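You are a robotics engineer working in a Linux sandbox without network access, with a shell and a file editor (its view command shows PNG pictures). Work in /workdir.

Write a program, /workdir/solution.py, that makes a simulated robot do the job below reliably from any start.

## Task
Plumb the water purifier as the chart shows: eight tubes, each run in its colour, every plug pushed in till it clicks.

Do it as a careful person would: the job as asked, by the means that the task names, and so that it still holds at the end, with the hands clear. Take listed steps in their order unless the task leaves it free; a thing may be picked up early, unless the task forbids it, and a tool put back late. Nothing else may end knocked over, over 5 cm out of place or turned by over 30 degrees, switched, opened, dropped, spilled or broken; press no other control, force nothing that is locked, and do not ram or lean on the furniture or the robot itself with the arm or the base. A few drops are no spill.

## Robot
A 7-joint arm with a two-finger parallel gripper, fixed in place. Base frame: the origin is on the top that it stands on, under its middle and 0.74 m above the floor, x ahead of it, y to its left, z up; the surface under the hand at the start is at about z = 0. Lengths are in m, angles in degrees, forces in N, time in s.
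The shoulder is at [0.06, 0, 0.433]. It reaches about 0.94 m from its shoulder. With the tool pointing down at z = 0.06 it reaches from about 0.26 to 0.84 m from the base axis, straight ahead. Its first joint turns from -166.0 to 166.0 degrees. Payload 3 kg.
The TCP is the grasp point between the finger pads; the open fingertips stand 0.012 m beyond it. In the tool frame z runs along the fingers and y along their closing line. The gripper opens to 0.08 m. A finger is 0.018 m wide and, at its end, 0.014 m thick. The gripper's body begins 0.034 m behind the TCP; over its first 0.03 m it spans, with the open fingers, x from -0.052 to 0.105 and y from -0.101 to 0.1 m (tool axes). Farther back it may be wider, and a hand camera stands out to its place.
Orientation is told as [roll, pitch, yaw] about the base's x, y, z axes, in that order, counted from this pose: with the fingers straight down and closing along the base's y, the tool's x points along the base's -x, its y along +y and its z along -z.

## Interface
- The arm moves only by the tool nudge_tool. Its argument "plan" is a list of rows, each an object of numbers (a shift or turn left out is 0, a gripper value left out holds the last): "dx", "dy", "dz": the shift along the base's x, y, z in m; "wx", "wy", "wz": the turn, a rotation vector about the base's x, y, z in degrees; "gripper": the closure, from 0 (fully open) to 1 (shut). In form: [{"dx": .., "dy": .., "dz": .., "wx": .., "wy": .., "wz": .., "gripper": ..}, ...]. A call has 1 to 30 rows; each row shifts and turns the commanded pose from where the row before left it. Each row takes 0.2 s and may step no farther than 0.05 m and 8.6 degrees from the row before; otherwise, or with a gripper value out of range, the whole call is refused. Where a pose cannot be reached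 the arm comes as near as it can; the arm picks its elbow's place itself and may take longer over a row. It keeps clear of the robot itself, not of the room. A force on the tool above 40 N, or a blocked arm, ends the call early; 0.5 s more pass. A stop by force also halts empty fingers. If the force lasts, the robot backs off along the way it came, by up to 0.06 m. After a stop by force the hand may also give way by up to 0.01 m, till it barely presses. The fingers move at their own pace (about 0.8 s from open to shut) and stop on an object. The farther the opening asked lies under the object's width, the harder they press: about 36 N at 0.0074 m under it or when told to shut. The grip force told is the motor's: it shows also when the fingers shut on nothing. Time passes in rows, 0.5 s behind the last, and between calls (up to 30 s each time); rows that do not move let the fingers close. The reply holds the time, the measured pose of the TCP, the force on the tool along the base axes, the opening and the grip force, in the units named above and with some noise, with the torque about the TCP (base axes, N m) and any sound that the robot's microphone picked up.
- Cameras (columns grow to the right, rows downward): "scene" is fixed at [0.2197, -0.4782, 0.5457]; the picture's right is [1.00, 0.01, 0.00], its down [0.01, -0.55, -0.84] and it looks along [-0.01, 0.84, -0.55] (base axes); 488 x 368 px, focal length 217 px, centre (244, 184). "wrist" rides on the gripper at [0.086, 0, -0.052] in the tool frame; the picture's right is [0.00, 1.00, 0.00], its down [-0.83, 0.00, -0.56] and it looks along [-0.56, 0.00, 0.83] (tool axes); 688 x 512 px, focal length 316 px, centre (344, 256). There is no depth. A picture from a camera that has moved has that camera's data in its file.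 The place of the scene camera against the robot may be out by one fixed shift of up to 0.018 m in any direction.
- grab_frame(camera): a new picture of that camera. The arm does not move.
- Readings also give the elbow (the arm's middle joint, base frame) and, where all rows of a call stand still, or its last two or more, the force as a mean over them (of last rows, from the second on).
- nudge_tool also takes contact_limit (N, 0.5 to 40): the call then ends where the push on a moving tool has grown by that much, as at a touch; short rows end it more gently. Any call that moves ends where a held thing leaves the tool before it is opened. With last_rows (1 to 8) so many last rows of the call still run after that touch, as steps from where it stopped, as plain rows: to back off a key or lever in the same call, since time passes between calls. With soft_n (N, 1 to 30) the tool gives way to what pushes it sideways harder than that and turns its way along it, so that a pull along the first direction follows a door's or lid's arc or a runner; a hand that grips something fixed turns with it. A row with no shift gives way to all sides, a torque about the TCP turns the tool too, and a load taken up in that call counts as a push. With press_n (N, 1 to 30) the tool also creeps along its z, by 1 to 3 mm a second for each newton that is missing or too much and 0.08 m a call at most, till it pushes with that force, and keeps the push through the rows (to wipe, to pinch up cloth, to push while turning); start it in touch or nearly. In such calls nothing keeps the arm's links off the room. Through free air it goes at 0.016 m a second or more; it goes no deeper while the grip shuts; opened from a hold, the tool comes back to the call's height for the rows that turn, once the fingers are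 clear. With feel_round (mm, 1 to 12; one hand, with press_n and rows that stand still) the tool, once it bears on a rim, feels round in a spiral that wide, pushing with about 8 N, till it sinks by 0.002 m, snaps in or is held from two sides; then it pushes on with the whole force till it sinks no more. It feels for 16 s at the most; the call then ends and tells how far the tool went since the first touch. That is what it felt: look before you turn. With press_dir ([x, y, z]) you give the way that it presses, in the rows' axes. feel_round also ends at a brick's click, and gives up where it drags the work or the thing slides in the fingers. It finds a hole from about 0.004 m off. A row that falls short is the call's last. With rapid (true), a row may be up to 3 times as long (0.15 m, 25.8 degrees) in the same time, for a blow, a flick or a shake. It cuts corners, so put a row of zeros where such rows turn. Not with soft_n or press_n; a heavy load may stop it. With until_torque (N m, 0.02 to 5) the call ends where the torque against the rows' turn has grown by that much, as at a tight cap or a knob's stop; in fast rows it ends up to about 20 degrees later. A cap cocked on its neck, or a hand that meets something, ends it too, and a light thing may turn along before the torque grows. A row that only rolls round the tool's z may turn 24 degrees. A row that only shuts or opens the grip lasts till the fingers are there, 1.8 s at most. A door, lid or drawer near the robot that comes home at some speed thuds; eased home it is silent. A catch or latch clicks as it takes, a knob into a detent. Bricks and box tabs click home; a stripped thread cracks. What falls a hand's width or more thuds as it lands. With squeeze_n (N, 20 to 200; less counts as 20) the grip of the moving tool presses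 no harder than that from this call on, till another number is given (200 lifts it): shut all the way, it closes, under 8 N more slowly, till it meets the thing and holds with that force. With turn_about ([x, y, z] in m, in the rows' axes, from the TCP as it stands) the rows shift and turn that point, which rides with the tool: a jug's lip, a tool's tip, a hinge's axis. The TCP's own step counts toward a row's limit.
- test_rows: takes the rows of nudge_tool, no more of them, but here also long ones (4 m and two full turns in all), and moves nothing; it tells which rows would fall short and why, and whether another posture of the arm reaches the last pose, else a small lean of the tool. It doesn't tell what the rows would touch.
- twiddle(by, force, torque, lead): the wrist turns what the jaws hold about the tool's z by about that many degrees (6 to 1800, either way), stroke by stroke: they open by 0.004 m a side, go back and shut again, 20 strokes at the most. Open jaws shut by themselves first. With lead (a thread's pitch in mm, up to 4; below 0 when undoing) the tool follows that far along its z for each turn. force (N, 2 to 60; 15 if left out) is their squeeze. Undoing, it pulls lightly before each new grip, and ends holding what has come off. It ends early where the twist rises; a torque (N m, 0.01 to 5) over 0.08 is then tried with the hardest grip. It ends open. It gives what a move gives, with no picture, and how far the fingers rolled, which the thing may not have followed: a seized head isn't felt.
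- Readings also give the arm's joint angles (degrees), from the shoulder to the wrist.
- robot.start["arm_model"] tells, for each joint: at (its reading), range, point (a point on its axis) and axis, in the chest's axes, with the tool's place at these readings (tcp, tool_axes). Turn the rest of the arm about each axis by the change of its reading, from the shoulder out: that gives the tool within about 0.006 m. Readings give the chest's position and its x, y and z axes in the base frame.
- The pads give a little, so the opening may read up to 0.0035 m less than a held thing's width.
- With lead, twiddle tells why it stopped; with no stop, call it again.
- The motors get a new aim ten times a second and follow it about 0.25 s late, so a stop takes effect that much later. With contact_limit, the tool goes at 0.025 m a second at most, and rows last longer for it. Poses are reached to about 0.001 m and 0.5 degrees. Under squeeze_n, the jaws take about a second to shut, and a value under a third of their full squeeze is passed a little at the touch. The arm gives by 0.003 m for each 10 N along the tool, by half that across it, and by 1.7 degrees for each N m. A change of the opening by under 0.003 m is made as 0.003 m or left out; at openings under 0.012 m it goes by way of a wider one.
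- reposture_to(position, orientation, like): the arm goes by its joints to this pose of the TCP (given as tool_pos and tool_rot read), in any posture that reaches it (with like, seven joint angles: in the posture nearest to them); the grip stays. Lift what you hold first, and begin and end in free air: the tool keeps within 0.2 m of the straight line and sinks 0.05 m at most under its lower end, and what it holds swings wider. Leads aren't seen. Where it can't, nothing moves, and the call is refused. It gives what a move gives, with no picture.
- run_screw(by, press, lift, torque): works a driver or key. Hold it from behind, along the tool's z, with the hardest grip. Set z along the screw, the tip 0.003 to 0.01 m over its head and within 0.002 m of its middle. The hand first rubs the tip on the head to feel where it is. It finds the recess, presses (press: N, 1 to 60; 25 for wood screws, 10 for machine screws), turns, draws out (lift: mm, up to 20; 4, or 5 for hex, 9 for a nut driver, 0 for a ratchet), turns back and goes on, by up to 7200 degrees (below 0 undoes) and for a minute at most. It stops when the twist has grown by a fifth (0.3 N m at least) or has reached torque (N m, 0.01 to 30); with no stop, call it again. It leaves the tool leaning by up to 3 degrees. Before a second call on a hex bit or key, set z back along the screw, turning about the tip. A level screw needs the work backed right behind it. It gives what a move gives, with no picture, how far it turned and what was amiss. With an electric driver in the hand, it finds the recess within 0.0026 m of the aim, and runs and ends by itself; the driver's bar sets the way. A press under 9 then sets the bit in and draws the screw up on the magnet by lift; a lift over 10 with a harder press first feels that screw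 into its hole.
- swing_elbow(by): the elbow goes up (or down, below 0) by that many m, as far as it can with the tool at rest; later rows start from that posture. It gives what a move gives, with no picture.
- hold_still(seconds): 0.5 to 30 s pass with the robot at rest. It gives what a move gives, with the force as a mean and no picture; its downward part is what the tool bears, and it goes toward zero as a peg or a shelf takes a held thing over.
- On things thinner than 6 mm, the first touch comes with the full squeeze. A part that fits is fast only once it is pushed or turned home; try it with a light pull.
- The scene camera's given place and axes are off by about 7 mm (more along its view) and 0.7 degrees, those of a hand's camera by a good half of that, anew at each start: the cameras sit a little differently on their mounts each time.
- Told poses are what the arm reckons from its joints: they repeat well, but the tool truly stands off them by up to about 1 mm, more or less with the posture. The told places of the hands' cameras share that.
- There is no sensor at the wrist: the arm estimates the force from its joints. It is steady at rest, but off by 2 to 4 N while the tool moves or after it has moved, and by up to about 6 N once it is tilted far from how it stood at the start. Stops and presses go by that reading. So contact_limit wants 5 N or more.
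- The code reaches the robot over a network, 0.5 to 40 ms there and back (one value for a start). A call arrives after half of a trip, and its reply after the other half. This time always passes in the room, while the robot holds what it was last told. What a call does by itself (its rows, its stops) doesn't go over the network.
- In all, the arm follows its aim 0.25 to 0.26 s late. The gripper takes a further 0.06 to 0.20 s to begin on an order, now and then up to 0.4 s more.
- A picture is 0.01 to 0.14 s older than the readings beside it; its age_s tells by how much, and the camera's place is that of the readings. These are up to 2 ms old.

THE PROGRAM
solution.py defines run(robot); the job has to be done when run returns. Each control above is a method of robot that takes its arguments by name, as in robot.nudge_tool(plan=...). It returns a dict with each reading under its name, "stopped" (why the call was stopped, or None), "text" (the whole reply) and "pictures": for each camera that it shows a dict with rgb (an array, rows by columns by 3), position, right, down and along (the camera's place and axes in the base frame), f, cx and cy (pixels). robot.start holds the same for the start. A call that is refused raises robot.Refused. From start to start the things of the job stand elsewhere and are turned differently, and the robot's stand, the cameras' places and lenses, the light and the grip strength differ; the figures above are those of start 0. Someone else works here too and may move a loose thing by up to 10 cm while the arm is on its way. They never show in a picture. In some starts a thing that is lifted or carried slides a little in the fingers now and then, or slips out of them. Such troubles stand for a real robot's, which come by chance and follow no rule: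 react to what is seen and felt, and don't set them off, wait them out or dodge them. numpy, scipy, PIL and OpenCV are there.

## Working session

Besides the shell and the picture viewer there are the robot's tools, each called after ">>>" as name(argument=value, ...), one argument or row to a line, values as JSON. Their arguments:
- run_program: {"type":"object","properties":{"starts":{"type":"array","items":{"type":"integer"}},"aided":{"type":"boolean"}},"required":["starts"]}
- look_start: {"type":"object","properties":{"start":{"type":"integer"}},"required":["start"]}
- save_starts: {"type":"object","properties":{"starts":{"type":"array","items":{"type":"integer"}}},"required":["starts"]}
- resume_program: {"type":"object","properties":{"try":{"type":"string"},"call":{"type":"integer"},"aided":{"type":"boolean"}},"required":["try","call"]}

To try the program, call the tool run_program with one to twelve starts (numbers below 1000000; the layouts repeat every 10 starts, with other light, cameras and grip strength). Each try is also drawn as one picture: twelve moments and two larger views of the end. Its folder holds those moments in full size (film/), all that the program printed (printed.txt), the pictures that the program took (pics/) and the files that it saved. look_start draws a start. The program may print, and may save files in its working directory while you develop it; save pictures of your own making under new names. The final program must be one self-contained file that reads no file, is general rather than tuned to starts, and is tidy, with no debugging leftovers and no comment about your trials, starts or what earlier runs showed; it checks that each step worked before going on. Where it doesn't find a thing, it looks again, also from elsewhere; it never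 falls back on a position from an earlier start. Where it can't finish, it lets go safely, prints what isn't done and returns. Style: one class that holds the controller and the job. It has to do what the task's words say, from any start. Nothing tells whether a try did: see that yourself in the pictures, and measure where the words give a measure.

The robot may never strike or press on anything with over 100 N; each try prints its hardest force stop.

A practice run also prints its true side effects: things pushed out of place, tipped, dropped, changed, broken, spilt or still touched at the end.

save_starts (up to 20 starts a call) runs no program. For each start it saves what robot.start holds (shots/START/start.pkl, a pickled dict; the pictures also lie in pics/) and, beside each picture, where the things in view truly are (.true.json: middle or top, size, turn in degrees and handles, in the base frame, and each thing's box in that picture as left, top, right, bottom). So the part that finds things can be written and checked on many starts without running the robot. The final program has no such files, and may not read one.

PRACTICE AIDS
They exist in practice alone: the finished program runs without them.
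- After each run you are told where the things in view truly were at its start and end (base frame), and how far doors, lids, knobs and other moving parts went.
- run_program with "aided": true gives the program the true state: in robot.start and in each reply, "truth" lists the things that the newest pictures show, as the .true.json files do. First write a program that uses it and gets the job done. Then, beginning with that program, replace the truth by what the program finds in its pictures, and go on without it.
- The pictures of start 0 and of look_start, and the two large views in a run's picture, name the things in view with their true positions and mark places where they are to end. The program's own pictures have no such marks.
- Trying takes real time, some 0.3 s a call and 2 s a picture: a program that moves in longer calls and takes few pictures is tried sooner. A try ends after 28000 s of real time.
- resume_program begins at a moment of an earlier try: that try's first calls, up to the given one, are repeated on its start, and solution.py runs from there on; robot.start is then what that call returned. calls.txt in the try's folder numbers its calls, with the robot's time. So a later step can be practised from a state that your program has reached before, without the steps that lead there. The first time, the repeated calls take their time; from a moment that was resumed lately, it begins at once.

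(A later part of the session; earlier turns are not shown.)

```bash
cd /workdir && cat src/c_arm.py
```

```text
class Plumber:
    """Holds the robot's controls and does the job."""

    def __init__(self, robot):
        self.robot = robot
        self.last = robot.start
        self.origin, self.axes = np.zeros(3), np.eye(3)
        self.mount = np.zeros(6)
        self.side = 1
        self.random = np.random.default_rng(0)
        model = robot.start["arm_model"]
        chest, chest_axes = np.array(robot.start["chest position"]), np.array(robot.start["chest axes"])
        self.arm = SimpleNamespace(
            at=np.array(model["at"]), limits=np.array(model["range"]).T,
            points=np.array(model["point"]) @ chest_axes + chest,
            axes=unit(np.array(model["axis"]) @ chest_axes),
            tcp=np.array(model["tcp"]) @ chest_axes + chest,
            tool=(np.array(model["tool_axes"]) @ chest_axes).T)
        self.trail = []
        self.plugged = set()
        self.attempts = []
        self.steps_spent = dict.fromkeys(CHART, 0)
        self.table_colour = None

    # ------------------------------------------------------------ readings

    @property
    def place(self):
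        return (np.array(self.last["tool_pos"]) - self.origin) @ self.axes

    @property
    def tool(self):
        return self.axes.T @ Rotation.from_euler("xyz", self.last["tool_rot"], degrees=True).as_matrix() @ DOWN

    @property
    def hand(self):
        """Axes that ride with the tool and are level when it has its usual tilt."""
        return self.tool @ aim(0, TILT).T

    @property
    def joints(self):
        return np.array(self.last["joint angles"], float)

    @property
    def force(self):
        return np.array(self.last["force"]) @ self.axes

    # ------------------------------------------------------------ kinematics

    def forward(self, joints):
        """Tool place and axes, and each joint's point and axis, for rows of angles (base frame)."""
        arm, count = self.arm, len(joints)
        angles = np.radians(joints - arm.at)[..., None, None]
        spin, shift = np.tile(np.eye(3), (count, 1, 1)), np.zeros((count, 3))
        points, axes = np.zeros((2, count, 7, 3))
        for i in range(7):
            points[:, i], axes[:, i] = spin @ arm.points[i] + shift, spin @ arm.axes[i]
            cross = np.cross(np.eye(3), arm.axes[i])
            spin = spin @ (np.eye(3) + np.sin(angles[:, i]) * cross + (1 - np.cos(angles[:, i])) * (cross @ cross))
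            shift = points[:, i] - spin @ arm.points[i]
        return spin @ arm.tcp + shift, spin @ arm.tool, points, axes

    def solve(self, place, tools, seeds, rounds):
        """Postures that reach a pose from the seeds, how awkward each is, and the way its elbow can swing."""
        place, tools = self.origin + self.axes @ place, self.axes @ tools
        joints = np.array(seeds)
        for _ in range(rounds):
            tcp, held, points, axes = self.forward(joints)
            error = np.c_[place - tcp, 0.15 * np.cross(held, tools, axis=-2).sum(-1)]
            jacobian = np.concatenate([np.cross(axes, tcp[:, None] - points), 0.3 * axes], 2)
            normal = jacobian.transpose(0, 2, 1) @ jacobian + 1e-4 * np.eye(6)
            step = np.degrees(jacobian @ np.linalg.solve(normal, error[..., None]))[..., 0]
            step *= np.minimum(1, 20 / np.maximum(np.abs(step).max(1, keepdims=True), 1e-9))
            joints = np.clip(joints + step, *self.arm.limits)
        missed = np.linalg.norm(error, axis=1) > 0.001
        return joints, np.where(missed, np.inf, self.awkwardness(joints, points)), np.linalg.svd(jacobian)[0][..., -1]

    def awkwardness(self, joints, points):
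        """Low with the joints off their limits and the elbow out to one side, clear of the pole."""
        low, high = self.arm.limits
        margin = np.minimum(joints - low, high - joints)
        shoulder, elbow, wrist = points[:, 1], points[:, 3], points[:, 4]
        line = unit(wrist - shoulder)
        left = unit(np.cross(Z, line))
        swivel = np.degrees(np.arctan2(((elbow - shoulder) * left).sum(1),
                                       ((elbow - shoulder) * np.cross(line, left)).sum(1)))
        pole = np.min([np.linalg.norm(p[:, :2] - POLE, axis=1)
                       for p in (elbow, points[:, 2], (elbow + shoulder) / 2)], 0)
        return ((3 * np.maximum(0, 1 - margin / 20) ** 3 + 8 * np.maximum(0, 1 - margin / 6) ** 2).sum(1)
                + 2 * np.maximum(0, 1 - joints[:, 1] / 20) ** 2 + 2 * np.maximum(0, 1 - joints[:, 5] / 10) ** 2
                + 4 * np.maximum(0, (60 - joints[:, 3]) / 30) ** 2 + np.maximum(0, (joints[:, 3] - 158) / 7) ** 2
                + 4 * np.maximum(0, (0.18 - pole) / 0.07) ** 3
                + 0.8 * ((swivel - 50 * self.side) / 45) ** 2)

    def strain(self, place, tool):
        """The awkwardness of the easiest posture that is found for a pose."""
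        seeds = self.joints + np.random.default_rng(0).normal(size=(16, 7)) * [25, 20, 20, 10, 40, 20, 70]
        return self.solve(place, tool, seeds, 25)[1].min()

    def extend(self, steps, place, tools, moves, line):
        """Add the steps that the moves (step before, lean, swing) lead to, keeping the cheapest of like ones."""
        parents, leans, _ = zip(*moves)
        seeds = [parent.joints + swing * parent.swing for parent, _, swing in moves]
        joints, awkward, swings = self.solve(place, tools[list(leans)], seeds, 6)
        change = joints - [parent.joints for parent in parents]
        costs = 0.3 * awkward + 0.08 * np.array(leans) + 0.0002 * (change ** 2).sum(1) + [step.cost for step in parents]
        added = {}
        for k in np.argsort(costs):
            key = (leans[k], *np.round(joints[k, [0, 4, 6]] / 14))
            possible = awkward[k] < max(9, parents[k].awkward + 1) and np.abs(change[k]).max() < 45
            if possible and (key not in steps or costs[k] < steps[key].cost):
                steps[key] = added[key] = SimpleNamespace(
                    place=place, tool=tools[leans[k]], joints=joints[k], swing=swings[k], lean=leans[k],
                    cost=costs[k], awkward=awkward[k], parent=parents[k], line=line)
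        return added.values()

    def steps_to(self, place, tools, before, swings, line):
        """The ways to reach a place from the steps before, with any of the tools and so many elbow swings."""
        steps = {}
        moves = [(step, lean, 0) for step in before for lean in range(len(tools)) if abs(lean - step.lean) <= 2]
        for _ in range(swings + 1):
            if moves:
                added = self.extend(steps, place, np.array(tools), moves, line)
                moves = [(step, step.lean, swing) for step in added for swing in (-20, 20)]
        return sorted(steps.values(), key=lambda step: step.cost + step.awkward)[:100]

    # ------------------------------------------------------------ moving

    def clearance(self, points):
        """How far each point is from the purifier, its chart, its plugs and the robot's stand."""
        x, y, z = np.moveaxis(points, -1, 0)
        gaps = [box_distance(points, [0, -0.39, -1], [1, 0.39, 0.175]),
                box_distance(points, [-0.008, -0.42, -1], [1, 0.42, 0.005]),
                np.maximum(0.9 * (0.045 + 0.43 * np.maximum(z - 0.13, 0) - x), z - 0.47),
                box_distance(points @ self.axes.T + self.origin, *STAND)]
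        for port in self.plugged:
            gaps.append(np.linalg.norm([np.minimum(x + COLLET, 0), y - port_y(port), z - PORT_HEIGHT], axis=0) - 0.0075)
        return np.min(gaps, 0)

    def hand_clearance(self, place, tool, opening):
        return self.clearance(place + np.vstack([finger_points(opening), body_points()]) @ tool.T).min()

    def nudge(self, shift=(0, 0, 0), spin=(0, 0, 0), opening=None, step=0.04, rest=0, **options):
        """Shift and turn the tool in a straight line, in rows no longer than step."""
        count = int(max(1, np.ceil(np.linalg.norm(shift) / step), np.ceil(np.linalg.norm(spin) / 8)))
        values = np.r_[self.axes @ shift, self.axes @ spin] / count
        row = dict(zip(("dx", "dy", "dz", "wx", "wy", "wz"), values.tolist()))
        if opening is not None:
            row["gripper"] = max(0.0, 1 - opening / OPEN)
        rows = [row] * count + [{"dx": 0.0}] * rest
        for first in range(0, len(rows), 30):
            self.last = self.robot.nudge_tool(plan=rows[first:first + 30], **options)
            if self.last["stopped"]:
                break
        return self.last["stopped"]

    def slide_to(self, place, tool=None, **options):
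        spin = np.zeros(3) if tool is None else rotation_between(self.tool, tool)
        return self.nudge(place - self.place, spin, **options)

    def settle(self, place, tool, within=0.0004):
        """Bring the tool to a nearby pose as exactly as the arm's friction lets it."""
        self.slide_to(place, tool, step=0.01)
        for _ in range(4):
            if np.abs(place - self.place).max() > within:
                self.nudge(0.7 * (place - self.place))

    def set_fingers(self, opening):
        if self.nudge(opening=opening):
            self.nudge(0.0005 * Z, opening=opening)

    def route(self, poses, start=None, plain=0):
        """The least awkward steps along straight lines through the poses, or None if they are out of reach.

        In free air the elbow may swing and the hand may lean back, but not on the last `plain` lines.
        """
        if not start:
            awkward = self.awkwardness(self.joints[None], self.forward(self.joints[None])[2])[0]
            start = SimpleNamespace(place=self.place, tool=self.tool, joints=self.joints, swing=0, lean=0, cost=0,
                                    awkward=awkward)
        ends, place, tool, swings = [start], start.place, start.tool, 10
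        first_room = self.hand_clearance(place, tool, OPEN / 2)
        if place[2] > 0.04 and first_room > 0.012 and plain < len(poses):
            ends, swings = self.steps_to(place, [tool], ends, swings, 1) or ends, 2
        for line, (goal, goal_tool) in enumerate(poses, 1):
            spin = rotation_between(tool, goal_tool)
            count = int(max(1, np.ceil(np.linalg.norm(goal - place) / 0.06), np.ceil(np.linalg.norm(spin) / 12)))
            for k in range(1, count + 1):
                here, tools = place + (goal - place) * k / count, [turn(spin, k / count) @ tool]
                room = self.hand_clearance(here, tools[0], OPEN / 2)
                if room < min(0.003, first_room - 0.002 if line == 1 else 1) and line <= len(poses) - plain:
                    return None
                free = line <= len(poses) - plain and here[2] > 0.04 and room > 0.012
                for back in (12, 24, 36, 48) if free and (line, k) != (len(poses) - plain, count) else ():
                    if self.hand_clearance(here, tools[0] @ turn(Y, back), OPEN / 2) < 0.012:
                        break
                    tools.append(tools[0] @ turn(Y, back))
                ends = self.steps_to(here, tools, ends, swings * free, line)
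                swings = 2 if free else swings
                if not ends:
                    return None
            place, tool = goal, goal_tool
        steps = [min(ends, key=lambda step: step.cost + 2 * step.awkward)]
        while steps[0].parent is not start:
            steps.insert(0, steps[0].parent)
        return steps[1:] if steps[0].place is start.place else steps

    def strays(self, joints):
        """How far the hand leaves its straight way when the joints run evenly to a posture."""
        places, tools, _, _ = self.forward(np.linspace(self.joints, joints, 5))
        marks = places[:, None] + np.array([[0, 0, 0], [0, 0.1, -0.03], [0, -0.1, -0.03]]) @ tools.transpose(0, 2, 1)
        return np.linalg.norm(marks - np.linspace(marks[0], marks[-1], 5), axis=-1).max()

    def follow(self, steps):
        """Go along a route in as few joint moves as keep close to it."""
        while steps:
            count = sum(step.line == steps[0].line for step in steps)
            while count > 1 and self.strays(steps[count - 1].joints) > 0.018:
                count -= 1
            while not self.reposture(steps[count - 1]):
                if count == 1:
                    self.slide_to(steps[0].place, steps[0].tool)
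                    break
                count //= 2
            if self.last["stopped"]:
                raise Trouble(f"a move was stopped ({self.last['stopped']})")
            if np.linalg.norm(self.place - steps[count - 1].place) > 0.015:
                raise Trouble("a move fell short")
            self.mark_trail()
            steps = steps[count:]

    def carry(self, steps):
        """Go along a route slowly with something in the hand, stopping if it catches."""
        for step in steps:
            if step.place is step.parent.place:
                self.reposture(step)
            else:
                self.slide_to(step.place, step.tool, contact_limit=12)
            self.mark_trail()
            if self.last["grip_width"] < 0.002:
                raise Trouble("it slipped out of the fingers")
            if self.last["stopped"]:
                raise Trouble(f"carrying was stopped ({self.last['stopped']})")

    def mark_trail(self):
        """Remember the present pose and posture as a way back, if the hand is above the tubes."""
        if self.place[2] > 0.095:
            self.trail.append(SimpleNamespace(place=self.place, tool=self.tool, joints=self.joints, line=1))

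    def reposture(self, step):
        angles = Rotation.from_matrix(self.axes @ step.tool @ DOWN).as_euler("xyz", degrees=True)
        try:
            self.last = self.robot.reposture_to(position=(self.origin + self.axes @ step.place).tolist(),
                                                orientation=angles.tolist(), like=step.joints.tolist())
        except self.robot.Refused:
            return False
        return True

    def way_to(self, place, tool, then=()):
        """A route that keeps above the tubes and off the purifier, comes down on a pose and goes plainly on."""
        def above(point, held, room):
            points = [np.r_[point[0] - back, point[1], max(point[2], 0.12)] for back in np.arange(0, 0.1, 0.01)]
            return max(points, key=lambda point: min(room, self.hand_clearance(point, held, OPEN))), held

        near = np.linalg.norm(place - self.place) < 0.02 and np.linalg.norm(rotation_between(self.tool, tool)) < 35
        for room in (0.025, 0.008):
            poses = [pose for end in ((self.place, self.tool), (place, tool)) for pose in [above(*end, room)]
                     if np.linalg.norm(pose[0] - end[0]) > 0.005 and not near] + [(place, tool)]
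            steps = self.route(poses + list(then), plain=len(then))
            if steps:
                return [step for step in steps if step.line <= len(poses)], steps[-1]
        return None, None

    def travel(self, place, tool):
        """Go to a pose; False, with nothing moved, if there is no way there."""
        way, _ = self.way_to(place, tool)
        self.follow(way)
        return bool(way)

    # ------------------------------------------------------------ finding the purifier

    def view_of(self, picture):
        view = SimpleNamespace(
            rgb=picture["rgb"], grey=cv2.cvtColor(picture["rgb"], cv2.COLOR_RGB2GRAY).astype(np.float32),
            focal=picture["f"], centre=np.array([picture["cx"], picture["cy"]]) - 0.5,
            told_origin=np.array(picture["position"], float),
            told_axes=Rotation.from_matrix(np.c_[picture["right"], picture["down"], picture["along"]]).as_matrix())
        return self.placed(view)

    def placed(self, view):
        """The view with its camera where the calibration says that it truly is."""
        view.origin = (view.told_origin + view.told_axes @ self.mount[3:] - self.origin) @ self.axes
        view.axes = self.axes.T @ view.told_axes @ Rotation.from_rotvec(self.mount[:3]).as_matrix()
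        return view

    def look(self):
        return self.view_of(self.robot.grab_frame(camera="wrist")["pictures"]["wrist"])

    def spot_purifier(self):
        """Set the frame on some port of the row, looking round from close to the base until the row is seen."""
        self.origin, self.axes = np.zeros(3), np.eye(3)
        best = find_row(self.look())
        side = np.copysign(1, -best[2] if best[0] > 0.1 and abs(best[2]) > 20 else self.place[1])
        for azimuth, yaw in side * np.array([(20, -35), (45, -10), (-20, 35), (-45, 10), (0, 0), (70, 30), (-70, -30)]):
            if best[0] > 0.8:
                break
            self.slide_to(turn(Z, bearing(self.place)) @ [0.37, 0, max(self.place[2], 0.3)])
            while abs(azimuth - bearing(self.place)) > 35:
                heading = bearing(self.place) + np.copysign(30, azimuth - bearing(self.place))
                if self.slide_to(turn(Z, heading) @ [0.37, 0, 0.3], aim(0, 0)):
                    raise Trouble("the hand was stopped while looking round")
            self.slide_to(turn(Z, azimuth) @ [0.37, 0, 0.3], aim(yaw, 0))
            best = max(best, find_row(self.look()), key=lambda row: row[0])
            self.note('search', azimuth, yaw, best)
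        if best[0] < 0.3:
            raise Trouble("the purifier was not found")
        self.origin, self.axes = best[1] * [1, 1, 0], turn(Z, best[2])
        self.side = -1 if best[2] > 20 else 1

    def unfold(self):
        """Reach out in free air and swing the elbow to its working side."""
        ahead, aside, _ = self.origin @ self.axes
        lateral = self.side * np.sqrt(max(0, 0.6 ** 2 - (ahead - 0.14) ** 2))
        place = np.array([-0.14, lateral - aside, 0.28])
        self.slide_to(np.r_[min(self.place[0], -0.07), self.place[1], max(self.place[2], 0.2)], aim(0, -5))
        self.slide_to(place, aim(0, -5))
        self.follow(self.route([(place, aim(0, -10))]))

    def study(self, index, sightings, yaw, tilt, distance, roll=0):
        """Look at a port, add the ports that show to the sightings and refit; False if the view is out of reach."""
        for back, farther in product((0, 8, 16), (0, 0.03)):
            tool = turn(X, roll) @ aim(yaw, tilt - back)
            place = port_place(index) - tool @ (CAMERA + (distance + farther) * SIGHT)
            if self.hand_clearance(place, tool, OPEN) > 0.02 and self.travel(place, tool):
                view, reach = self.look(), 0.006 if len(sightings) > 25 else 0.012
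                for near in index + np.arange(-7, 8):
                    centre = find_ring(view, port_place(near), reach)
                    if centre is not None:
                        sightings.append((view, near, project(view, centre)))
                self.adjust(sightings)
                self.note('study', index, round(yaw), tilt, back, np.array([k for v, k, _ in sightings if v is view]))
                return True
        return False

    def calibrate(self):
        """Find all sixteen ports, and from them the purifier's frame and the camera's true mount."""
        sightings = []
        for index, yaw in ((7.5, 0), (5.5, 15), (9.5, -15), (3.5, 0), (11.5, 0)):
            if len(sightings) < 3:
                self.study(index, sightings, yaw, 0, 0.25)
        for attempt in range(12):
            seen = sorted(index for _, index, _ in sightings)
            if len(seen) < 3 or seen[-1] - seen[0] >= len(PORTS) - 1:
                break
            end, outward = (seen[0], 1) if attempt % 2 else (seen[-1], -1)
            yaw, distance = self.random.uniform([0, 0.21], [20, 0.26])
            any(self.study(end + outward * inward, sightings, outward * (yaw + 5 * inward), 5, distance)
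                for inward in range(5))
        seen = sorted(index for _, index, _ in sightings)
        if not seen or seen[-1] - seen[0] != len(PORTS) - 1:
            raise Trouble("the row of ports was not seen from end to end")
        middle = min(seen[0] + np.arange(3, 13),
                     key=lambda index: abs(np.linalg.norm(self.origin + self.axes @ port_place(index)) - 0.62))
        for pose in ((0, -25, 0.28), (35, 5, 0.22), (-35, 5, 0.22), (0, 25, 0.2, 15), (0, 25, 0.2, -15)):
            self.study(middle, sightings, *pose)
        self.origin, self.trail = self.origin - self.axes @ (seen[0] * PITCH * Y), []

    def adjust(self, sightings):
        """Fit the frame and the camera's mount to all sightings of ports so far."""
        origin, axes = self.origin, self.axes
        spread = np.r_[[0.007] * 3, [0.004] * 3, 0.0003]
        views = {id(view): view for view, _, _ in sightings}.values()

        def misfit(values):
            self.mount, self.origin = values[:6], origin + values[6:9]
            self.axes = turn(Z, np.degrees(values[9])) @ axes
            for view in views:
                self.placed(view)
            errors = [project(view, port_place(index)) - pixel for view, index, pixel in sightings]
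            return np.r_[np.ravel(errors), 0.5 * np.r_[self.mount, self.origin[2]] / spread]

        fit = least_squares(misfit, np.r_[self.mount, np.zeros(4)], loss="soft_l1", f_scale=0.5, x_scale=0.001)
        misfit(fit.x)
```

```bash
cd /workdir && cat src/d_survey.py src/e_plan.py
```

```text
    # ------------------------------------------------------------ surveying the table

    def look_down(self):
        """A view of the table with its pixels classified, less those of the hand and the stand."""
        view = self.look()
        return self.classified(view, self.place, self.tool, self.last["grip_width"])

    def classified(self, view, place, tool, opening):
        height, width = view.grey.shape
        pixels = np.stack(np.meshgrid(np.arange(width), np.arange(height)), -1).astype(float)
        hidden = np.zeros((height, width), np.uint8)
        outline = np.array([(-0.002, 0.014), (0.016, 0.014), (-0.002, -0.012), (0.008, -0.034), (0.042, -0.034)])
        for side in (-1, 1):
            corners = np.array([(x, side * (opening / 2 + y), z) for x in (-0.011, 0.011) for y, z in outline])
            cv2.fillConvexPoly(hidden, cv2.convexHull(project(view, place + corners @ tool.T).astype(np.int32)), 1)
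        for z in np.linspace(*STAND[:, 2], 3):
            if view.origin[2] > z:
                flat = (at_height(view, pixels, z) @ self.axes.T + self.origin)[..., :2]
                hidden |= ((flat > STAND[0, :2]) & (flat < STAND[1, :2])).all(-1)
        x, y, _ = np.moveaxis(at_height(view, pixels, 0), -1, 0)
        hidden |= (x < TABLE_BACK) | (np.abs(y) > TABLE_SIDE)
        if self.table_colour is None:
            self.table_colour = np.median(view.rgb[(x < -0.02) & (x > -0.25) & (np.abs(y) < 0.4) & (hidden == 0)], 0)
        return classify(view, self.table_colour, hidden > 0)

    def view_from(self, choices):
        """A list with the view from the first of the choices (x, y, z, tilt) that can be reached, if any."""
        if not any(self.travel(np.array(choice[:3]), aim(0, choice[3])) for choice in choices):
            return []
        if self.last["grip_width"] < OPEN - 0.005:
            self.set_fingers(OPEN)
        return [self.look_down()]

    def sweep(self):
        """Views of the table from along the whole row."""
        self.withdraw()
        views = []
        for number, y in enumerate(np.linspace(0.36, -0.36, 7) * np.copysign(1, self.place[1])):
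            y += self.random.uniform(-0.025, 0.025)
            choices = [(-0.14, y, 0.21, -35), (-0.11, y, 0.21, -22), (-0.11, 0.85 * y, 0.21, -22),
                       (-0.09, y, 0.18, -22), (-0.09, 0.7 * y, 0.18, -22)]
            views += self.view_from(choices[1 - number % 2:])
        if len(views) < 5:
            raise Trouble("the arm found no way along the row")
        return views

    def look_back(self, views, plugs):
        """Add views of the tubes that lie toward the back or the ends of the table; True if there are any."""
        count = len(views)
        for plug in sorted(plugs, key=lambda plug: abs(plug.centre[1] - self.place[1])):
            bend = plug.centre - 0.2 * plug.axis
            x, y = max(bend[0], TABLE_BACK + 0.02), bend[1]
            if plug.port is None and (x < -0.37 or abs(y) > 0.5) and not seeing(views[count:], np.r_[x, y, 0]):
                y = 0.9 * plug.centre[1]
                views += self.view_from([(x + 0.2, y, 0.21, -30), (x + 0.26, y, 0.24, -42), (x + 0.31, y, 0.26, -48),
                                         (x + 0.31, 0.85 * y, 0.26, -48)])
        return len(views) > count

    def survey(self):
        """Look over the table; return the views and all plugs, each with its mate and its tube's course."""
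        views = self.sweep()
        for port in sorted(self.plugged):
            near = sorted(views, key=lambda view: np.linalg.norm(view.origin - port_place(port)))[:3]
            if any(find_ring(view, port_place(port), 0.002) is not None for view in near):
                self.note('open again', port)
                self.plugged.remove(port)
        seated = []
        for colour, *ports in CHART:
            ends = [new_plug(colour, np.r_[port_place(port) - SHOULDER * X, 0, 0], 1, port)
                    for port in ports if port in self.plugged]
            if len(ends) == 2:
                ends[0].mate, ends[1].mate = ends[::-1]
            seated += ends
        found = seated + find_plugs(views, seated, self.random)
        if self.look_back(views, found):
            found = seated + find_plugs(views, seated, self.random)
        self.trail = self.trail[-1:]
        plugs = []
        for colour in COLOURS:
            count = sum(run[0] == colour for run in CHART)
            plugs += pair_up(views, [plug for plug in found if plug.colour == colour][:2 * count + 2], count)
        return views, plugs

    def withdraw(self):
        """Lift the hand clear of the tubes, and go back the way that it came if no other way is open."""
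        back = np.clip(self.place[0] + 0.06, 0, 0.04)
        if self.place[2] < (0.08 if back else 0.045):
            self.nudge((-back, 0, 0.04), step=0.02)
        trail = self.trail[:]
        while len(trail) > 1 and not self.way_to(trail[0].place, trail[0].tool)[0]:
            self.note('retrace')
            self.follow([trail.pop()])

    # ------------------------------------------------------------ choosing what to do

    def opening_move(self, views, plugs, run):
        """How to begin a run: the plug, its port, where its mate is to land, and the tubes in the way."""
        colour, right, left = run
        tubes = loose_tubes(plugs)
        options = []
        for tube in (tube for tube in tubes if tube.colour == colour):
            covers = [other for other in tubes if other is not tube and overlap(views, other, tube) > 0]
            away = abs(tube.course[:, 1].mean() - port_y((left + right) / 2))
            for plug, port, side in ((tube, right, 1), (tube.mate, left, -1)):
                grasps = self.plug_grasps(plugs, plug)
                effort = min([3] + [grasp.cost for grasp in grasps[:1]]) + self.misfortune(plug.centre, "pick")
                for spread in (0.11, 0.13, 0.15):
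                    landing = port_y(port) + side * spread
                    if any(abs(landing - port_y(taken)) < 0.046 for taken in self.plugged):
                        continue
                    zone = min(port_y(right) + 0.02, landing - 0.035), max(port_y(left) - 0.02, landing + 0.035)
                    in_way = covers + [other for other in tubes if other is not tube and intrudes(other, zone)
                                       and overlap(views, other, tube) <= 0]
                    cost = effort + 2 * len(in_way) + len(covers) + crossed(tube) + 3 * away + 0.5 * (side < 0) + spread
                    options.append(SimpleNamespace(plug=plug, port=port, landing=landing, zone=zone,
                                                   in_way=in_way, cost=cost))
        if not options:
            raise Trouble(f"no loose {colour} tube is in sight")
        return min(options, key=lambda option: option.cost)

    def misfortune(self, place, kind):
        """How often a kind of step has been tried about there since a plug last went home."""
        return sum(tried == kind and np.linalg.norm(centre - place) < 0.022 for centre, tried in self.attempts)

    def plug_grasps(self, plugs, plug):
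        """Grasps from which the plug can go straight into a port, the best first."""
        if plug.likeness < 0.6 or abs(plug.pose[4]) > 25:
            return []
        own, stations = chain(plug)
        others = np.vstack([clutter(plugs, plug), own[stations > 0.06]])
        near, behind = curtains(others, plug.centre - 0.015 * plug.axis), np.vstack([others, own])
        pitch = plug.pose[4] * ramp(plug.centre[2], 0.0085, 0.012)
        grasps = []
        for skew, tilt in product((0, 10, -10, 20, -20, 30, -30), (0, -3, -6, 3)):
            tool = aim(plug.pose[3] + skew, TILT + pitch + tilt)
            middle = plug.centre - turn(Z, plug.pose[3] + skew) @ turn(Y, -pitch) @ (GOOD_GRIP[:3] + 0.015 * -X)
            middle = middle - 0.015 * plug.axis
            middle[2] = max(middle[2], 0.001 + np.abs(tool[2]) @ [0.009, 0, 0.012])
            room = min(self.hand_clearance(middle, tool, 0.03) - 0.002, camera_gap(behind, middle, tool) + 0.001)
            if room < 0:
                continue
            slack = 0.0075 / np.cos(np.radians(skew)) + 0.01 * abs(np.tan(np.radians(skew)))
            for left, right in product((0.002, 0.004, 0.008), repeat=2):
                place, opening = middle + tool[:, 1] * (left - right) / 2, 2 * slack + left + right
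                space = finger_gap(near, place, tool, opening)
                if space > -0.0005:
                    cost = (cramped(space) + cramped(left) + cramped(right) + cramped(room + 0.002)
                            + (skew / 25) ** 2 + (tilt / 6) ** 2 + 30 * abs(left - right))
                    grasps.append(SimpleNamespace(place=place, tool=tool, opening=opening, cost=cost, width=0.015))
        return sorted(grasps, key=lambda grasp: grasp.cost)

    def loose_grasps(self, plugs, plug):
        """Grasps on the plug or its tube that are good enough for moving it, the best first."""
        own, stations = chain(plug)
        rest = clutter(plugs, plug)
        spots = [(0.008, plug.centre - 0.008 * plug.axis, plug.axis, 0.015)] if plug.likeness > 0.55 else []
        spots += [(COLLET + k * TUBE_STEP, plug.course[k], plug.course[k - 1] - plug.course[k + 1], 0.0064)
                  for k in range(2, TUBE_STEPS // 2) if plug.misfit[k] < 1]
        grasps = []
        for station, point, along, width in spots:
            others = np.vstack([rest, own[(np.abs(stations - station) > 0.045)]])
            near, behind = curtains(others, point), np.vstack([others, own])
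            for facing, skew, tilt in product((0, 180), (0, 25, -25), (0, 15, -15)):
                yaw = wrapped(bearing(along) + facing + skew)
                tool = aim(yaw, tilt)
                place = np.r_[point[:2], max(point[2] + 0.005, 0.0007 + np.abs(tool[2]) @ [0.009, 0, 0.012])]
                slack = width + 0.02 * abs(np.tan(np.radians(skew)))
                room = min(self.hand_clearance(place, tool, 0.03) - 0.004, camera_gap(behind, place, tool))
                for play in (0.003, 0.007) if room > 0 else ():
                    space = finger_gap(near, place, tool, slack + 2 * play)
                    cost = (cramped(space) + cramped(play) + (skew / 30) ** 2 + abs(tilt) / 40 + (yaw / 150) ** 2
                            + 15 * station + self.random.uniform(0, 0.1 + self.misfortune(plug.centre, "move")))
                    if space > -0.004:
                        grasps.append(SimpleNamespace(place=place, tool=tool, opening=slack + 2 * play, cost=cost,
                                                      width=width, station=station, yaw=bearing(along), plug=plug))
        return sorted(grasps, key=lambda grasp: grasp.cost)

    def best_spots(self, spots):
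        """A few of the cheapest spots (cost, centre, yaw) that lie apart and where a plug is easy to reach."""
        tried, found = [], []
        for cost, centre, yaw in sorted(spots, key=lambda spot: spot[0]):
            if len(found) == 4 or len(tried) == 80:
                break
            if all(np.linalg.norm(centre - other) > 0.025 or yaw != turned for other, turned in tried):
                tried.append((centre, yaw))
                if self.strain(centre - turn(Z, yaw) @ GOOD_GRIP[:3], aim(yaw, TILT)) < 3:
                    found.append((cost, centre, yaw))
        return found

    def free_spots(self, plugs, plug, port):
        """Spots in which the open end of a begun run would be easy to take for its port."""
        others = np.vstack([clutter(plugs, plug), chain(plug.mate)[0][:20]])
        anchor, side = port_y(plug.mate.port), np.sign(plug.mate.port - port)
        spots = []
        for x, spread, yaw in grid(np.arange(-0.15, -0.05, 0.015), np.arange(0.04, 0.2, 0.01), [0, 20, 40]):
            centre, yaw = np.array([x, anchor + side * spread, 0.0075]), side * yaw
            axis, tool = direction(yaw, 0), aim(yaw, TILT)
            place = centre - turn(Z, yaw) @ GOOD_GRIP[:3]
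            if self.hand_clearance(place, tool, 0.03) > 0.012:
                space = finger_gap(curtains(others, place), place, tool, 0.03)
                under = np.min(cdist(centre + np.outer([-0.04, 0, 0.018], axis), others[:, :3]) - others[:, 3])
                spots.append((3 * cramped(space / 3) + 2 * cramped((under - 0.007) / 2) + 5 * abs(x + 0.09)
                              + abs(side * yaw - 200 * (spread - 0.04)) / 40 + 10 * max(0, spread - 0.15)
                              + self.misfortune(centre, "lay"), centre, yaw))
        return self.best_spots(spots)

    def parking_spots(self, plugs, tube, runs, zone):
        """Spots for the right plug of a loose tube, off the zone and off those of the runs that precede its own."""
        others = np.vstack([np.full((1, 4), 9)] + [chain(other)[0] for other in plugs
                                                   if other is not tube and other is not tube.mate])
        own = next((run for run in runs if run[0] == tube.colour), runs[-1])
        later = [(port_y(right) + 0.02, port_y(right) + 0.185) for _, right, _ in runs[:runs.index(own)]]
        legs = grid(np.arange(0.02, -0.22, -0.012), [0, WIDTH], [0])
        spots = []
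        for centre in grid([-0.07, -0.1, -0.27, -0.29], np.arange(-0.52, 0.52 - WIDTH, 0.01), [0.0075]):
            points = centre + legs
            gaps = cdist(points[:, :2], others[:, :2]).min(1) - 0.006
            stand = box_distance(points @ self.axes.T + self.origin, STAND[0] - Z, STAND[1])
            cost = (6 * cramped(gaps / 3).mean() + cramped(gaps.min() / 2) + cramped(gaps[:12].min() / 5)
                    + 0.7 * abs(centre[1] - port_y(own[1])) + 5 * max(0, abs(centre[1] + WIDTH / 2) - 0.45)
                    + 0.6 * self.misfortune(centre, "lay"))
            if centre[0] < -0.2:
                cost += 0.5 + 10 * (stand.min() < 0.06)
            else:
                cost += (4 * bool(zone and zone[0] - WIDTH - 0.02 < centre[1] < zone[1] + 0.025)
                         + any(low - WIDTH < centre[1] < high for low, high in later) + 3 * (stand < 0.02).mean())
            spots.append((cost, centre, 0))
        return self.best_spots(spots)
```

```bash
cd /workdir && cat src/f_work.py src/z_dev.py; cat mk.sh; cat t19.py; cat t20.py
```

```text
    # ------------------------------------------------------------ taking and laying down

    def reachable(self, grasps):
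        """The first of the grasps that the arm can get to, with the route to the pose over it."""
        tried, routes = [], 0
        for grasp in grasps:
            if routes == 10 or len(tried) == 80:
                return
            if not any(np.abs(grasp.tool - other.tool).max() < 0.02
                       and np.abs(grasp.place - other.place).max() < 0.01 for other in tried):
                tried.append(grasp)
                if self.strain(grasp.place, grasp.tool) < 8:
                    routes += 1
                    steps, bottom = self.way_to(grasp.place + HOVER * Z, grasp.tool, [(grasp.place, grasp.tool)])
                    if steps:
                        yield grasp, steps, bottom

    def close_on(self, grasp):
        """Come down round the thing from above and grip it."""
        self.set_fingers(grasp.opening)
        self.settle(np.r_[grasp.place[:2], grasp.place[2] + 0.03], grasp.tool, 0.0007)
        self.slide_to(grasp.place, step=0.005, contact_limit=7)
        self.note('down', ((self.place - grasp.place) * 1000).round(1), bool(self.last['stopped']))
        if self.place[2] > grasp.place[2] + 0.003:
            raise Trouble("something was under the hand")
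        self.set_fingers(0)
        if not grasp.width - 0.0036 < self.last["grip_width"] < grasp.width + 0.001:
            raise Trouble(f"the fingers closed to {self.last['grip_width']} m")

    def pick(self, views, plugs, plug):
        """Take a plug for plugging in; returns its pose in the hand, or None if it cannot be taken so."""
        grasp, steps, _ = next(self.reachable(self.plug_grasps(plugs, plug)), (None, None, None))
        if not grasp:
            return None
        self.follow(steps)
        close = self.look_down()
        views = sorted(seeing(views, plug.centre), key=lambda view: np.linalg.norm(view.origin - plug.centre))[:3]
        seen = fit_plug([close, close] + views, plug.colour, plug.pose, [0.0015, 0.0015, 0.001, 3, 5], self.random, 10)
        likeness = plug_likeness([close], plug.colour, seen.pose[None])[0]
        self.note('relook', plug.pose, ((seen.pose - plug.pose) * [1000, 1000, 1000, 1, 1]).round(1), round(likeness, 2))
        if likeness < 0.35:
            raise Trouble("the plug is not where it was")
        plug.pose, plug.centre, plug.axis = seen.pose, seen.centre, seen.axis
        grasp, steps, _ = next(self.reachable(self.plug_grasps(plugs, plug)), (None, None, None))
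        if not grasp:
            return None
        if np.abs(steps[-1].joints - self.joints).max() > 12:
            self.follow(steps)
        self.note('grasp', round(grasp.cost, 2), round(grasp.opening, 4), 'skew', round(wrapped(bearing(-grasp.tool[:, 0]) - plug.pose[3])), 'tilt', round(np.degrees(np.arccos(-grasp.tool[2, 2]))))
        self.close_on(grasp)
        centre, axis = (plug.centre - self.place) @ self.hand, plug.axis @ self.hand
        return np.array([np.hypot(*centre[:2]), 0, centre[2], 0, np.degrees(np.arcsin(axis[2]))])

    def hauls(self, place, tool, side, goal, goal_tool, landing, station):
        """Ways to lift a loose tube till it hangs clear, and to land its far plug at y = landing.

        The tube is held `station` behind its near plug and bends round to `side`; the highest way comes first.
        """
        shrink = max(0.65, 1 - 1.5 * station)
        rise_y, drop_y = place[1] - 0.04 * side, landing - side * (0.06 if station < COLLET else 0.015)
        for top, ahead, turned in product((HANG, HANG - 0.04, HANG - 0.1), (0, 0.04, 0.08), (0, 1)):
            top, drop_x = top * shrink, goal[0] + ahead
            rise_x = ahead + (place[0] if place[0] < -0.2 else -0.06)
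            half = turn(rotation_between(tool, goal_tool), turned / 2) @ tool
            poses = [(place + [min(0, -0.06 - place[0]), 0, 0.04], tool),
                     (np.r_[np.clip(place[0], rise_x - ahead - 0.07, -0.065), rise_y, 0.2 * shrink], half),
                     (np.r_[rise_x, rise_y, top], goal_tool if turned else tool),
                     (np.r_[drop_x, drop_y, top], goal_tool),
                     (np.r_[goal[0] + ahead / 2, drop_y, min(top - 0.01, 0.31 * shrink)], goal_tool),
                     (np.r_[goal[0], landing - side * min(0.12, side * (landing - goal[1])), 0.16 * shrink], goal_tool)]
            if abs(rise_x - drop_x) > 0.1:
                corner = np.r_[max(rise_x, drop_x), rise_y if rise_x < drop_x else drop_y, top]
                poses.insert(3, (corner, poses[2 if rise_x < drop_x else 3][1]))
            yield poses

    def shift(self, grasp, approach, route):
        """Grip a plug or tube, carry it along a route, set it down and let go of it."""
        self.follow(approach)
        self.close_on(grasp)
        self.carry(route[:-1])
        self.slide_to(route[-1].place, route[-1].tool, contact_limit=7)
        self.set_fingers(0.028)

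    def laying_pose(self, grasp, share, *plugs_at):
        """The tool pose that lays a gripped tube down with its plugs so placed, turned by a share of the way."""
        point, yaw = resting_point(*plugs_at, grasp.station)
        return np.r_[point[:2], 0.02], turn(Z, share * wrapped(yaw - grasp.yaw)) @ grasp.tool

    def park(self, plugs, tube, spots):
        """Lift a loose tube clear of the others and lay it down in one of the spots."""
        grasps = self.loose_grasps(plugs, tube) + self.loose_grasps(plugs, tube.mate)
        self.attempts += [(tube.centre, "move"), (tube.mate.centre, "move")]
        for grasp, approach, bottom in self.reachable(sorted(grasps, key=lambda grasp: grasp.cost)):
            side = curl(grasp.plug)
            for share, (cost, spot, _) in product((1, 0.5), spots):
                centre, landing = [spot, spot + WIDTH * Y][::int(side)]
                place, tool = self.laying_pose(grasp, share, centre, 0, landing, 0)
                for poses in self.hauls(grasp.place, grasp.tool, side, place, tool, landing[1], grasp.station):
                    route = self.route(poses + [(place + 0.03 * Z, tool), (place, tool)], bottom)
                    if route:
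                        self.note('PARK', tube.colour, grasp.plug.pose, 'st', round(grasp.station, 3), 'g', round(grasp.cost, 1), 'to', centre[:2], 'c', round(cost, 1), 'top', round(poses[2][0][2], 2), share)
                        self.attempts.append((spot, "lay"))
                        return self.shift(grasp, approach, route)
        raise Trouble("no way was found to move the tube")

    def relocate(self, plugs, plug, port):
        """Lift the open end of a begun run clear of the other tubes and lay it where it can be taken."""
        spots, grasps = self.free_spots(plugs, plug, port), self.loose_grasps(plugs, plug)
        self.attempts.append((plug.centre, "move"))
        for grasp, approach, bottom in self.reachable(grasps):
            slack = 0.9 * (TUBE_STEPS * TUBE_STEP + COLLET - grasp.station)
            for share, (cost, spot, yaw) in product((1, 0.5), spots):
                place, tool = self.laying_pose(grasp, share, spot, yaw, plug.mate.centre, 0)
                poses = []
                for over, held in ((np.r_[min(grasp.place[0], -0.06), grasp.place[1]], grasp.tool),
                                   ((place + 2.5 * grasp.station * (spot - place))[:2], tool)):
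                    leash = np.sqrt(max(0.001, slack ** 2 - np.sum((over - plug.mate.course[0, :2]) ** 2)))
                    poses.append((np.r_[over, min(0.07 + 0.85 * grasp.station, PORT_HEIGHT + leash)], held))
                route = self.route(poses + [(place + 0.03 * Z, tool), (place, tool)], bottom)
                if route:
                    self.note('MOVE', plug.pose, 'st', round(grasp.station, 3), 'g', round(grasp.cost, 1), 'to', spot[:2], yaw, 'c', round(cost, 1), share)
                    self.attempts.append((spot, "lay"))
                    return self.shift(grasp, approach, route)
        raise Trouble("no way was found to move the plug")

    def let_go(self):
        """Lay down whatever is in the hand, away from the face, and open the fingers."""
        if 0.002 < self.last["grip_width"] and self.last["finger_force"] > 5 and self.place[2] > 0.03:
            self.nudge((-np.clip(self.place[0] + 0.11, 0, 0.09), 0, 0), contact_limit=10)
            self.nudge((0, 0, 0.025 - self.place[2]), contact_limit=7)
        self.set_fingers(max(self.last["grip_width"], 0.026))

    # ------------------------------------------------------------ plugging in

    def pose_for(self, grip, tip, roll):
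        """The tool pose that puts the held plug's tip at a place, square to the face."""
        hand = turn(X, roll) @ turn(Y, grip[4]) @ turn(Z, -grip[3])
        return tip - hand @ (grip[:3] + TIP * direction(*grip[3:])), hand @ aim(0, TILT)

    def tip(self, grip):
        return self.place + self.hand @ (grip[:3] + TIP * direction(*grip[3:]))

    def bring(self, grip, plug, port, landing):
        """Carry the held plug to its port; returns the roll about its axis with which the arm reaches it.

        If the tube's far plug is to land somewhere else than it lies, the tube is lifted clear on the way.
        """
        for roll in (0, 8, -8, 15, -15, 20, -20):
            place, tool = self.pose_for(grip, port_place(port) + SHOWING, roll)
            ending = [(place + [-0.01, 0, 0.02], tool), (place, tool), (place + 0.035 * X, tool)]
            if max(self.strain(*pose) for pose in ending) > 8:
                continue
            lifted = np.r_[min(self.place[0], -0.07), self.place[1], CARRY]
            ways = [[(self.place + [max(lifted[0] - self.place[0], -0.02), 0, 0.03], self.tool), (lifted, self.tool),
                     (np.r_[-0.09, place[1], CARRY], tool)]]
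            if landing is not None and (abs(plug.mate.centre[1] - landing) > 0.04 or plug.mate.centre[0] < -0.16
                                        or abs(wrapped(plug.pose[3])) > 45):
                ways = [*self.hauls(self.place, self.tool, curl(plug), place, tool, landing, 0), *ways]
            for poses in ways:
                steps = self.route(poses + ending, plain=2)
                if steps:
                    self.note('bring', roll, 'top', round(poses[2][0][2], 2))
                    self.carry(steps[:-1])
                    return roll
        raise Trouble("the port is out of reach")

    def sight(self, grip, port, roll):
        """Hold the plug before the port's dark hole and measure both: (grip, the hole's place)."""
        hole = port_place(port)
        for _ in range(3):
            views = []
            for rise in (0.005, -0.005, 0):
                self.settle(*self.pose_for(grip, hole + SHOWING + rise * Z, roll), 0.002)
                views.append(self.look())
            shift, rims = port_shift(views[-1], port)
            seen, (collet, *band, shoulder) = find_grip(views, self.place, self.hand, grip)
            self.note('sight', (shift * 1000).round(1), np.round(rims, 1), (seen * [1000, 1000, 1000, 1, 1]).round(1), np.round([collet, *band, shoulder], 1), 'diff', ((seen - grip) * [1000, 1000, 1000, 1, 1]).round(1))
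            self.keep('sight', (views, self.place, self.hand, grip, port))
            if sum(rims) > 0.7:
                hole = port_place(port) + shift
            if collet < 0.4 or seen[4] < -9:
                raise Trouble("the plug does not sit well in the hand")
            moved = np.linalg.norm(self.tip(seen) - self.tip(grip))
            grip = seen
            if shoulder > 0.6 and moved < 0.006:
                break
        return grip, hole

    def enter(self, grip, hole, roll):
        """Feel the tip into the hole, trying round its measured place; True once it is in."""
        for dy, dz in ((0, 0), (0, 1.2), (0, -1.2), (1.2, 0), (-1.2, 0)):
            self.settle(*self.pose_for(grip, hole + np.array([-3, dy, dz]) / 1000, roll))
            self.nudge(0.012 * X, step=0.001, contact_limit=10)
            depth = self.tip(grip)[0] - hole[0]
            self.note('enter', dy, dz, round(depth * 1000, 1), self.force.round(1))
            if depth > 0.0045:
                return True
            self.nudge(-(depth + 0.004) * X)
        return False

    def push_home(self, grip, hole):
        """Push the plug on until it clicks, or as far as the hand has room to; True if it clicked."""
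        left = hole[0] + TIP - SHOULDER - self.tip(grip)[0]
        room = self.hand_clearance(self.place + left * X, self.tool, 0.015) + 0.004
        self.nudge((left + (0.009 if room > 0 else min(room, -0.003))) * X, step=0.001, rest=2)
        clicked = "snap" in self.last["text"]
        self.note('push', clicked, round(room * 1000, 1), round((self.tip(grip)[0] - hole[0]) * 1000, 1), self.force.round(1), bool(self.last['stopped']))
        self.nudge(max(-0.008, min(0, self.force[0] / 2700)) * X)
        return clicked

    def plug_in(self, views, plugs, plug, port, landing=None):
        """Take a plug and push it home in its port; False if it cannot be taken as it lies."""
        self.attempts.append((plug.centre, "pick"))
        grip = self.pick(views, plugs, plug) if self.misfortune(plug.centre, "pick") % 3 else None
        if grip is None:
            return False
        roll = self.bring(grip, plug, port, landing)
        for _ in range(2):
            grip, hole = self.sight(grip, port, roll)
            if self.enter(grip, hole, roll):
                break
        else:
            raise Trouble("the plug did not find the hole")
        clicked = self.push_home(grip, hole)
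        for _ in range(2):
            if clicked:
                break
            depth = min(self.tip(grip)[0] - hole[0], 0.011)
            self.set_fingers(0.024)
            grip = GOOD_GRIP + [0.001, 0, 0, 0, -3]
            self.settle(*self.pose_for(grip, hole + depth * X, roll), 0.0007)
            self.set_fingers(0)
            clicked = self.push_home(grip, hole)
        if not clicked:
            raise Trouble("the plug did not click")
        self.plugged.add(port)
        self.attempts = []
        self.set_fingers(0.026)
        return True

    # ------------------------------------------------------------ the job

    def uncover(self, views, plugs, tube):
        """The tube itself or, if loose tubes lie on it, the uppermost of them."""
        for _ in range(2):
            tube = next((other for other in loose_tubes(plugs)
                         if other is not tube and overlap(views, other, tube) > 0), tube)
        return tube

    def begin_run(self, views, plugs, runs):
        """Clear a tube out of the next run's way, or lay the run's tube ready, or plug in its first end."""
        move = self.opening_move(views, plugs, runs[0])
        self.note('==', move.plug.colour, '->', move.port, 'found', len(plugs), 'cert', round(move.plug.certainty), 'like', round(move.plug.likeness, 2))
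        patient = self.steps_spent[runs[0]] <= 8
        for tube in move.in_way if patient else ():
            tube = self.uncover(views, plugs, tube)
            if tube is not move.plug and tube is not move.plug.mate:
                spots = self.parking_spots(plugs, tube, runs[1:] or runs, move.zone)
                if spots and spots[0][0] < 5 and self.misfortune(tube.centre, "move") < 3:
                    return self.park(plugs, tube, spots)
        tube = move.plug if curl(move.plug) > 0 else move.plug.mate
        untangle = patient and crossed(tube) and self.misfortune(tube.centre, "move") < 2
        if untangle or not self.plug_in(views, plugs, move.plug, move.port, move.landing):
            self.park(plugs, tube, self.parking_spots(plugs, tube, runs, None))

    def finish_run(self, views, plugs, runs):
        """Plug in the open end of a begun run, or move it to where it can be taken."""
        _, *ports = runs[0]
        plug = next(plug.mate for plug in plugs if plug.port in ports)
        port = sum(ports) - plug.mate.port
        self.note('==', plug.colour, '=>', port, 'found', len(plugs), 'cert', round(plug.certainty), 'like', round(plug.likeness, 2))
        sure = plug.certainty > max(6, 14 - 2 * self.steps_spent[runs[0]])
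        if not (sure and self.plug_in(views, plugs, plug, port)):
            tube = self.uncover(views, plugs, plug)
            if tube is plug or self.misfortune(tube.centre, "move") > 1:
                self.relocate(plugs, plug, port)
            else:
                self.park(plugs, tube, self.parking_spots(plugs, tube, runs, (port_y(ports[0]), port_y(ports[1]) + 0.05)))

    def step(self):
        """Survey the table and bring the first unfinished run one step on; True if there is none."""
        views, plugs = self.survey()
        self.keep('survey', (views, plugs))
        runs = [run for run in CHART if not self.plugged >= set(run[1:])]
        if not runs:
            return True
        self.steps_spent[runs[0]] += 1
        try:
            (self.finish_run if self.plugged & set(runs[0][1:]) else self.begin_run)(views, plugs, runs)
        except Trouble as trouble:
            self.note('TROUBLE', trouble)
            self.let_go()
        return False

    def work(self):
        self.spot_purifier()
        self.unfold()
        self.calibrate()
        self.note('frame', self.origin @ self.axes, bearing(self.axes[:, 0]), self.mount, self.last['t'])
        self.plumb()

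    def plumb(self):
        for _ in range(STEPS):
            try:
                if self.step():
                    break
            except Trouble as trouble:
                self.note('TROUBLE2', trouble)

    def note(self, *a):
        if a[0] == '==': a += ('t', self.last['t'], 'call', self.robot.n)
        print(*a, file=LOG, flush=True)

    def keep(self, name, data):
        import pickle
        def slim(v): return SimpleNamespace(n=self.robot.pics[tuple(v.told_origin)], **{k: (None if k == 'rgb' else x) for k, x in vars(v).items() if k not in ('maps', 'grey')})
        if name == 'survey': data = ([slim(v) for v in data[0]], data[1])
        else: data = ([slim(v) for v in data[0]],) + tuple(data[1:])
        pickle.dump((data, dict(origin=self.origin, axes=self.axes, mount=self.mount, side=self.side, plugged=self.plugged, table_colour=self.table_colour, attempts=self.attempts, steps_spent=self.steps_spent, last={k: v for k, v in self.last.items() if k != 'pictures'})), open(f'{name}_{self.robot.n:04d}.pkl', 'wb'))


LOG, TR = open('log.txt', 'w'), open('trace.txt', 'w')


class Counter:
    def __init__(s, r): s.r = r; s.n = 0; s.start = r.start; s.Refused = r.Refused; s.pics = {}
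    def __getattr__(s, k):
        def f(**a):
            s.n += 1
            try: r = getattr(s.r, k)(**a)
            except s.Refused as e:
                print('refused', s.n, np.round(a.get('like', 0)), np.round(a.get('position', 0), 3), np.round(a.get('orientation', 0)), file=LOG, flush=True); raise
            if 'tool_pos' in r: print(s.n, k, {x: (len(y), y[0]) if x == 'plan' else y for x, y in a.items()}, '=>', [l for l in r['text'].split('\n') if not l.startswith(('chest', 'elbow', 'wrist_t'))], file=TR, flush=True)
            else: s.pics[tuple(r['pictures'][a['camera']]['position'])] = s.n
            return r
        return f


def run(robot):
    import time
    np.set_printoptions(precision=3, suppress=True, linewidth=200)
    P = Plumber(Counter(robot))
    try: P.work()
    except Exception:
        import traceback; traceback.print_exc(file=LOG); LOG.flush(); print('CRASH')
    print('END', len(P.plugged), P.last['t'], round(time.process_time()))
#!/bin/bash
cd /workdir; (cat src/[a-m]_*.py src/z_dev.py; echo "STEPS = ${1:-30}") > solution.py; python3 -c "import ast;ast.parse(open('solution.py').read())" && python3 -m pyflakes solution.py 2>/dev/null | head; wc -l solution.py
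# re-run pairing on saved surveys: t19.py RUN call...
from dv import *
import mo
ims=[]
for a in sys.argv[1:]:
    if '_' in a: run=a; continue
    fs=sorted(glob.glob(f'/workdir/runs/{run}/survey_*.pkl')); f=min(fs,key=lambda f:abs(int(f[-8:-4])-int(a)))
    P,(V,pl)=rd(f)
    for v in V: p,R=tool_of(P,v); P.classified(v,p,R,.08)
    P.sweep=lambda:V; P.look_back=lambda *a:False; t=time.time(); V,pl=P.survey()
    print(f[-28:],round(time.time()-t,1),[(p.colour[:3],p.port,round(p.certainty),round(getattr(p,'cost',-1)),round(p.mate.likeness,1)) for p in pl if curl(p)>0 and (p.port is None or p.mate.port is None)])
    ims.append(mo.mosaic(P,V,pl))
tile(ims,2)
from dv import *
P,(V,pl)=rd('runs/030_start82/survey_1301.pkl')
for v in V: p,R=tool_of(P,v); P.classified(v,p,R,.08)
seat=[p for p in pl if p.port is not None]
F=find_plugs(V,seat,P.random); print([(p.colour,p.pose,round(p.likeness,2)) for p in F])
a=next(p for p in pl if p.port==6); b=min(F,key=lambda p:np.linalg.norm(p.centre-[-.145,.23,0]))
ha,hb=trace(V,a,21),trace(V,b,21); c,pts=join(ha,hb); print(c,ha[1].min(),hb[1].min()); print((pts[::3]*1000).round().T); print((ha[0][ha[1].argmin()][::3]*1000).round().T); print((hb[0][hb[1].argmin()][::3]*1000).round().T)
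ims=[]
for v in sorted(V,key=lambda v:abs(v.origin[1]-.2))[:4]:
    im=v.rgb[...,::-1].copy()
    for q,col in ((ha[0][ha[1].argmin()],(255,0,255)),(hb[0][hb[1].argmin()],(255,0,0))): cv2.polylines(im,[project(v,q).astype(np.int32)],False,col,1)
    ims.append(im)
tile(ims,2)
```

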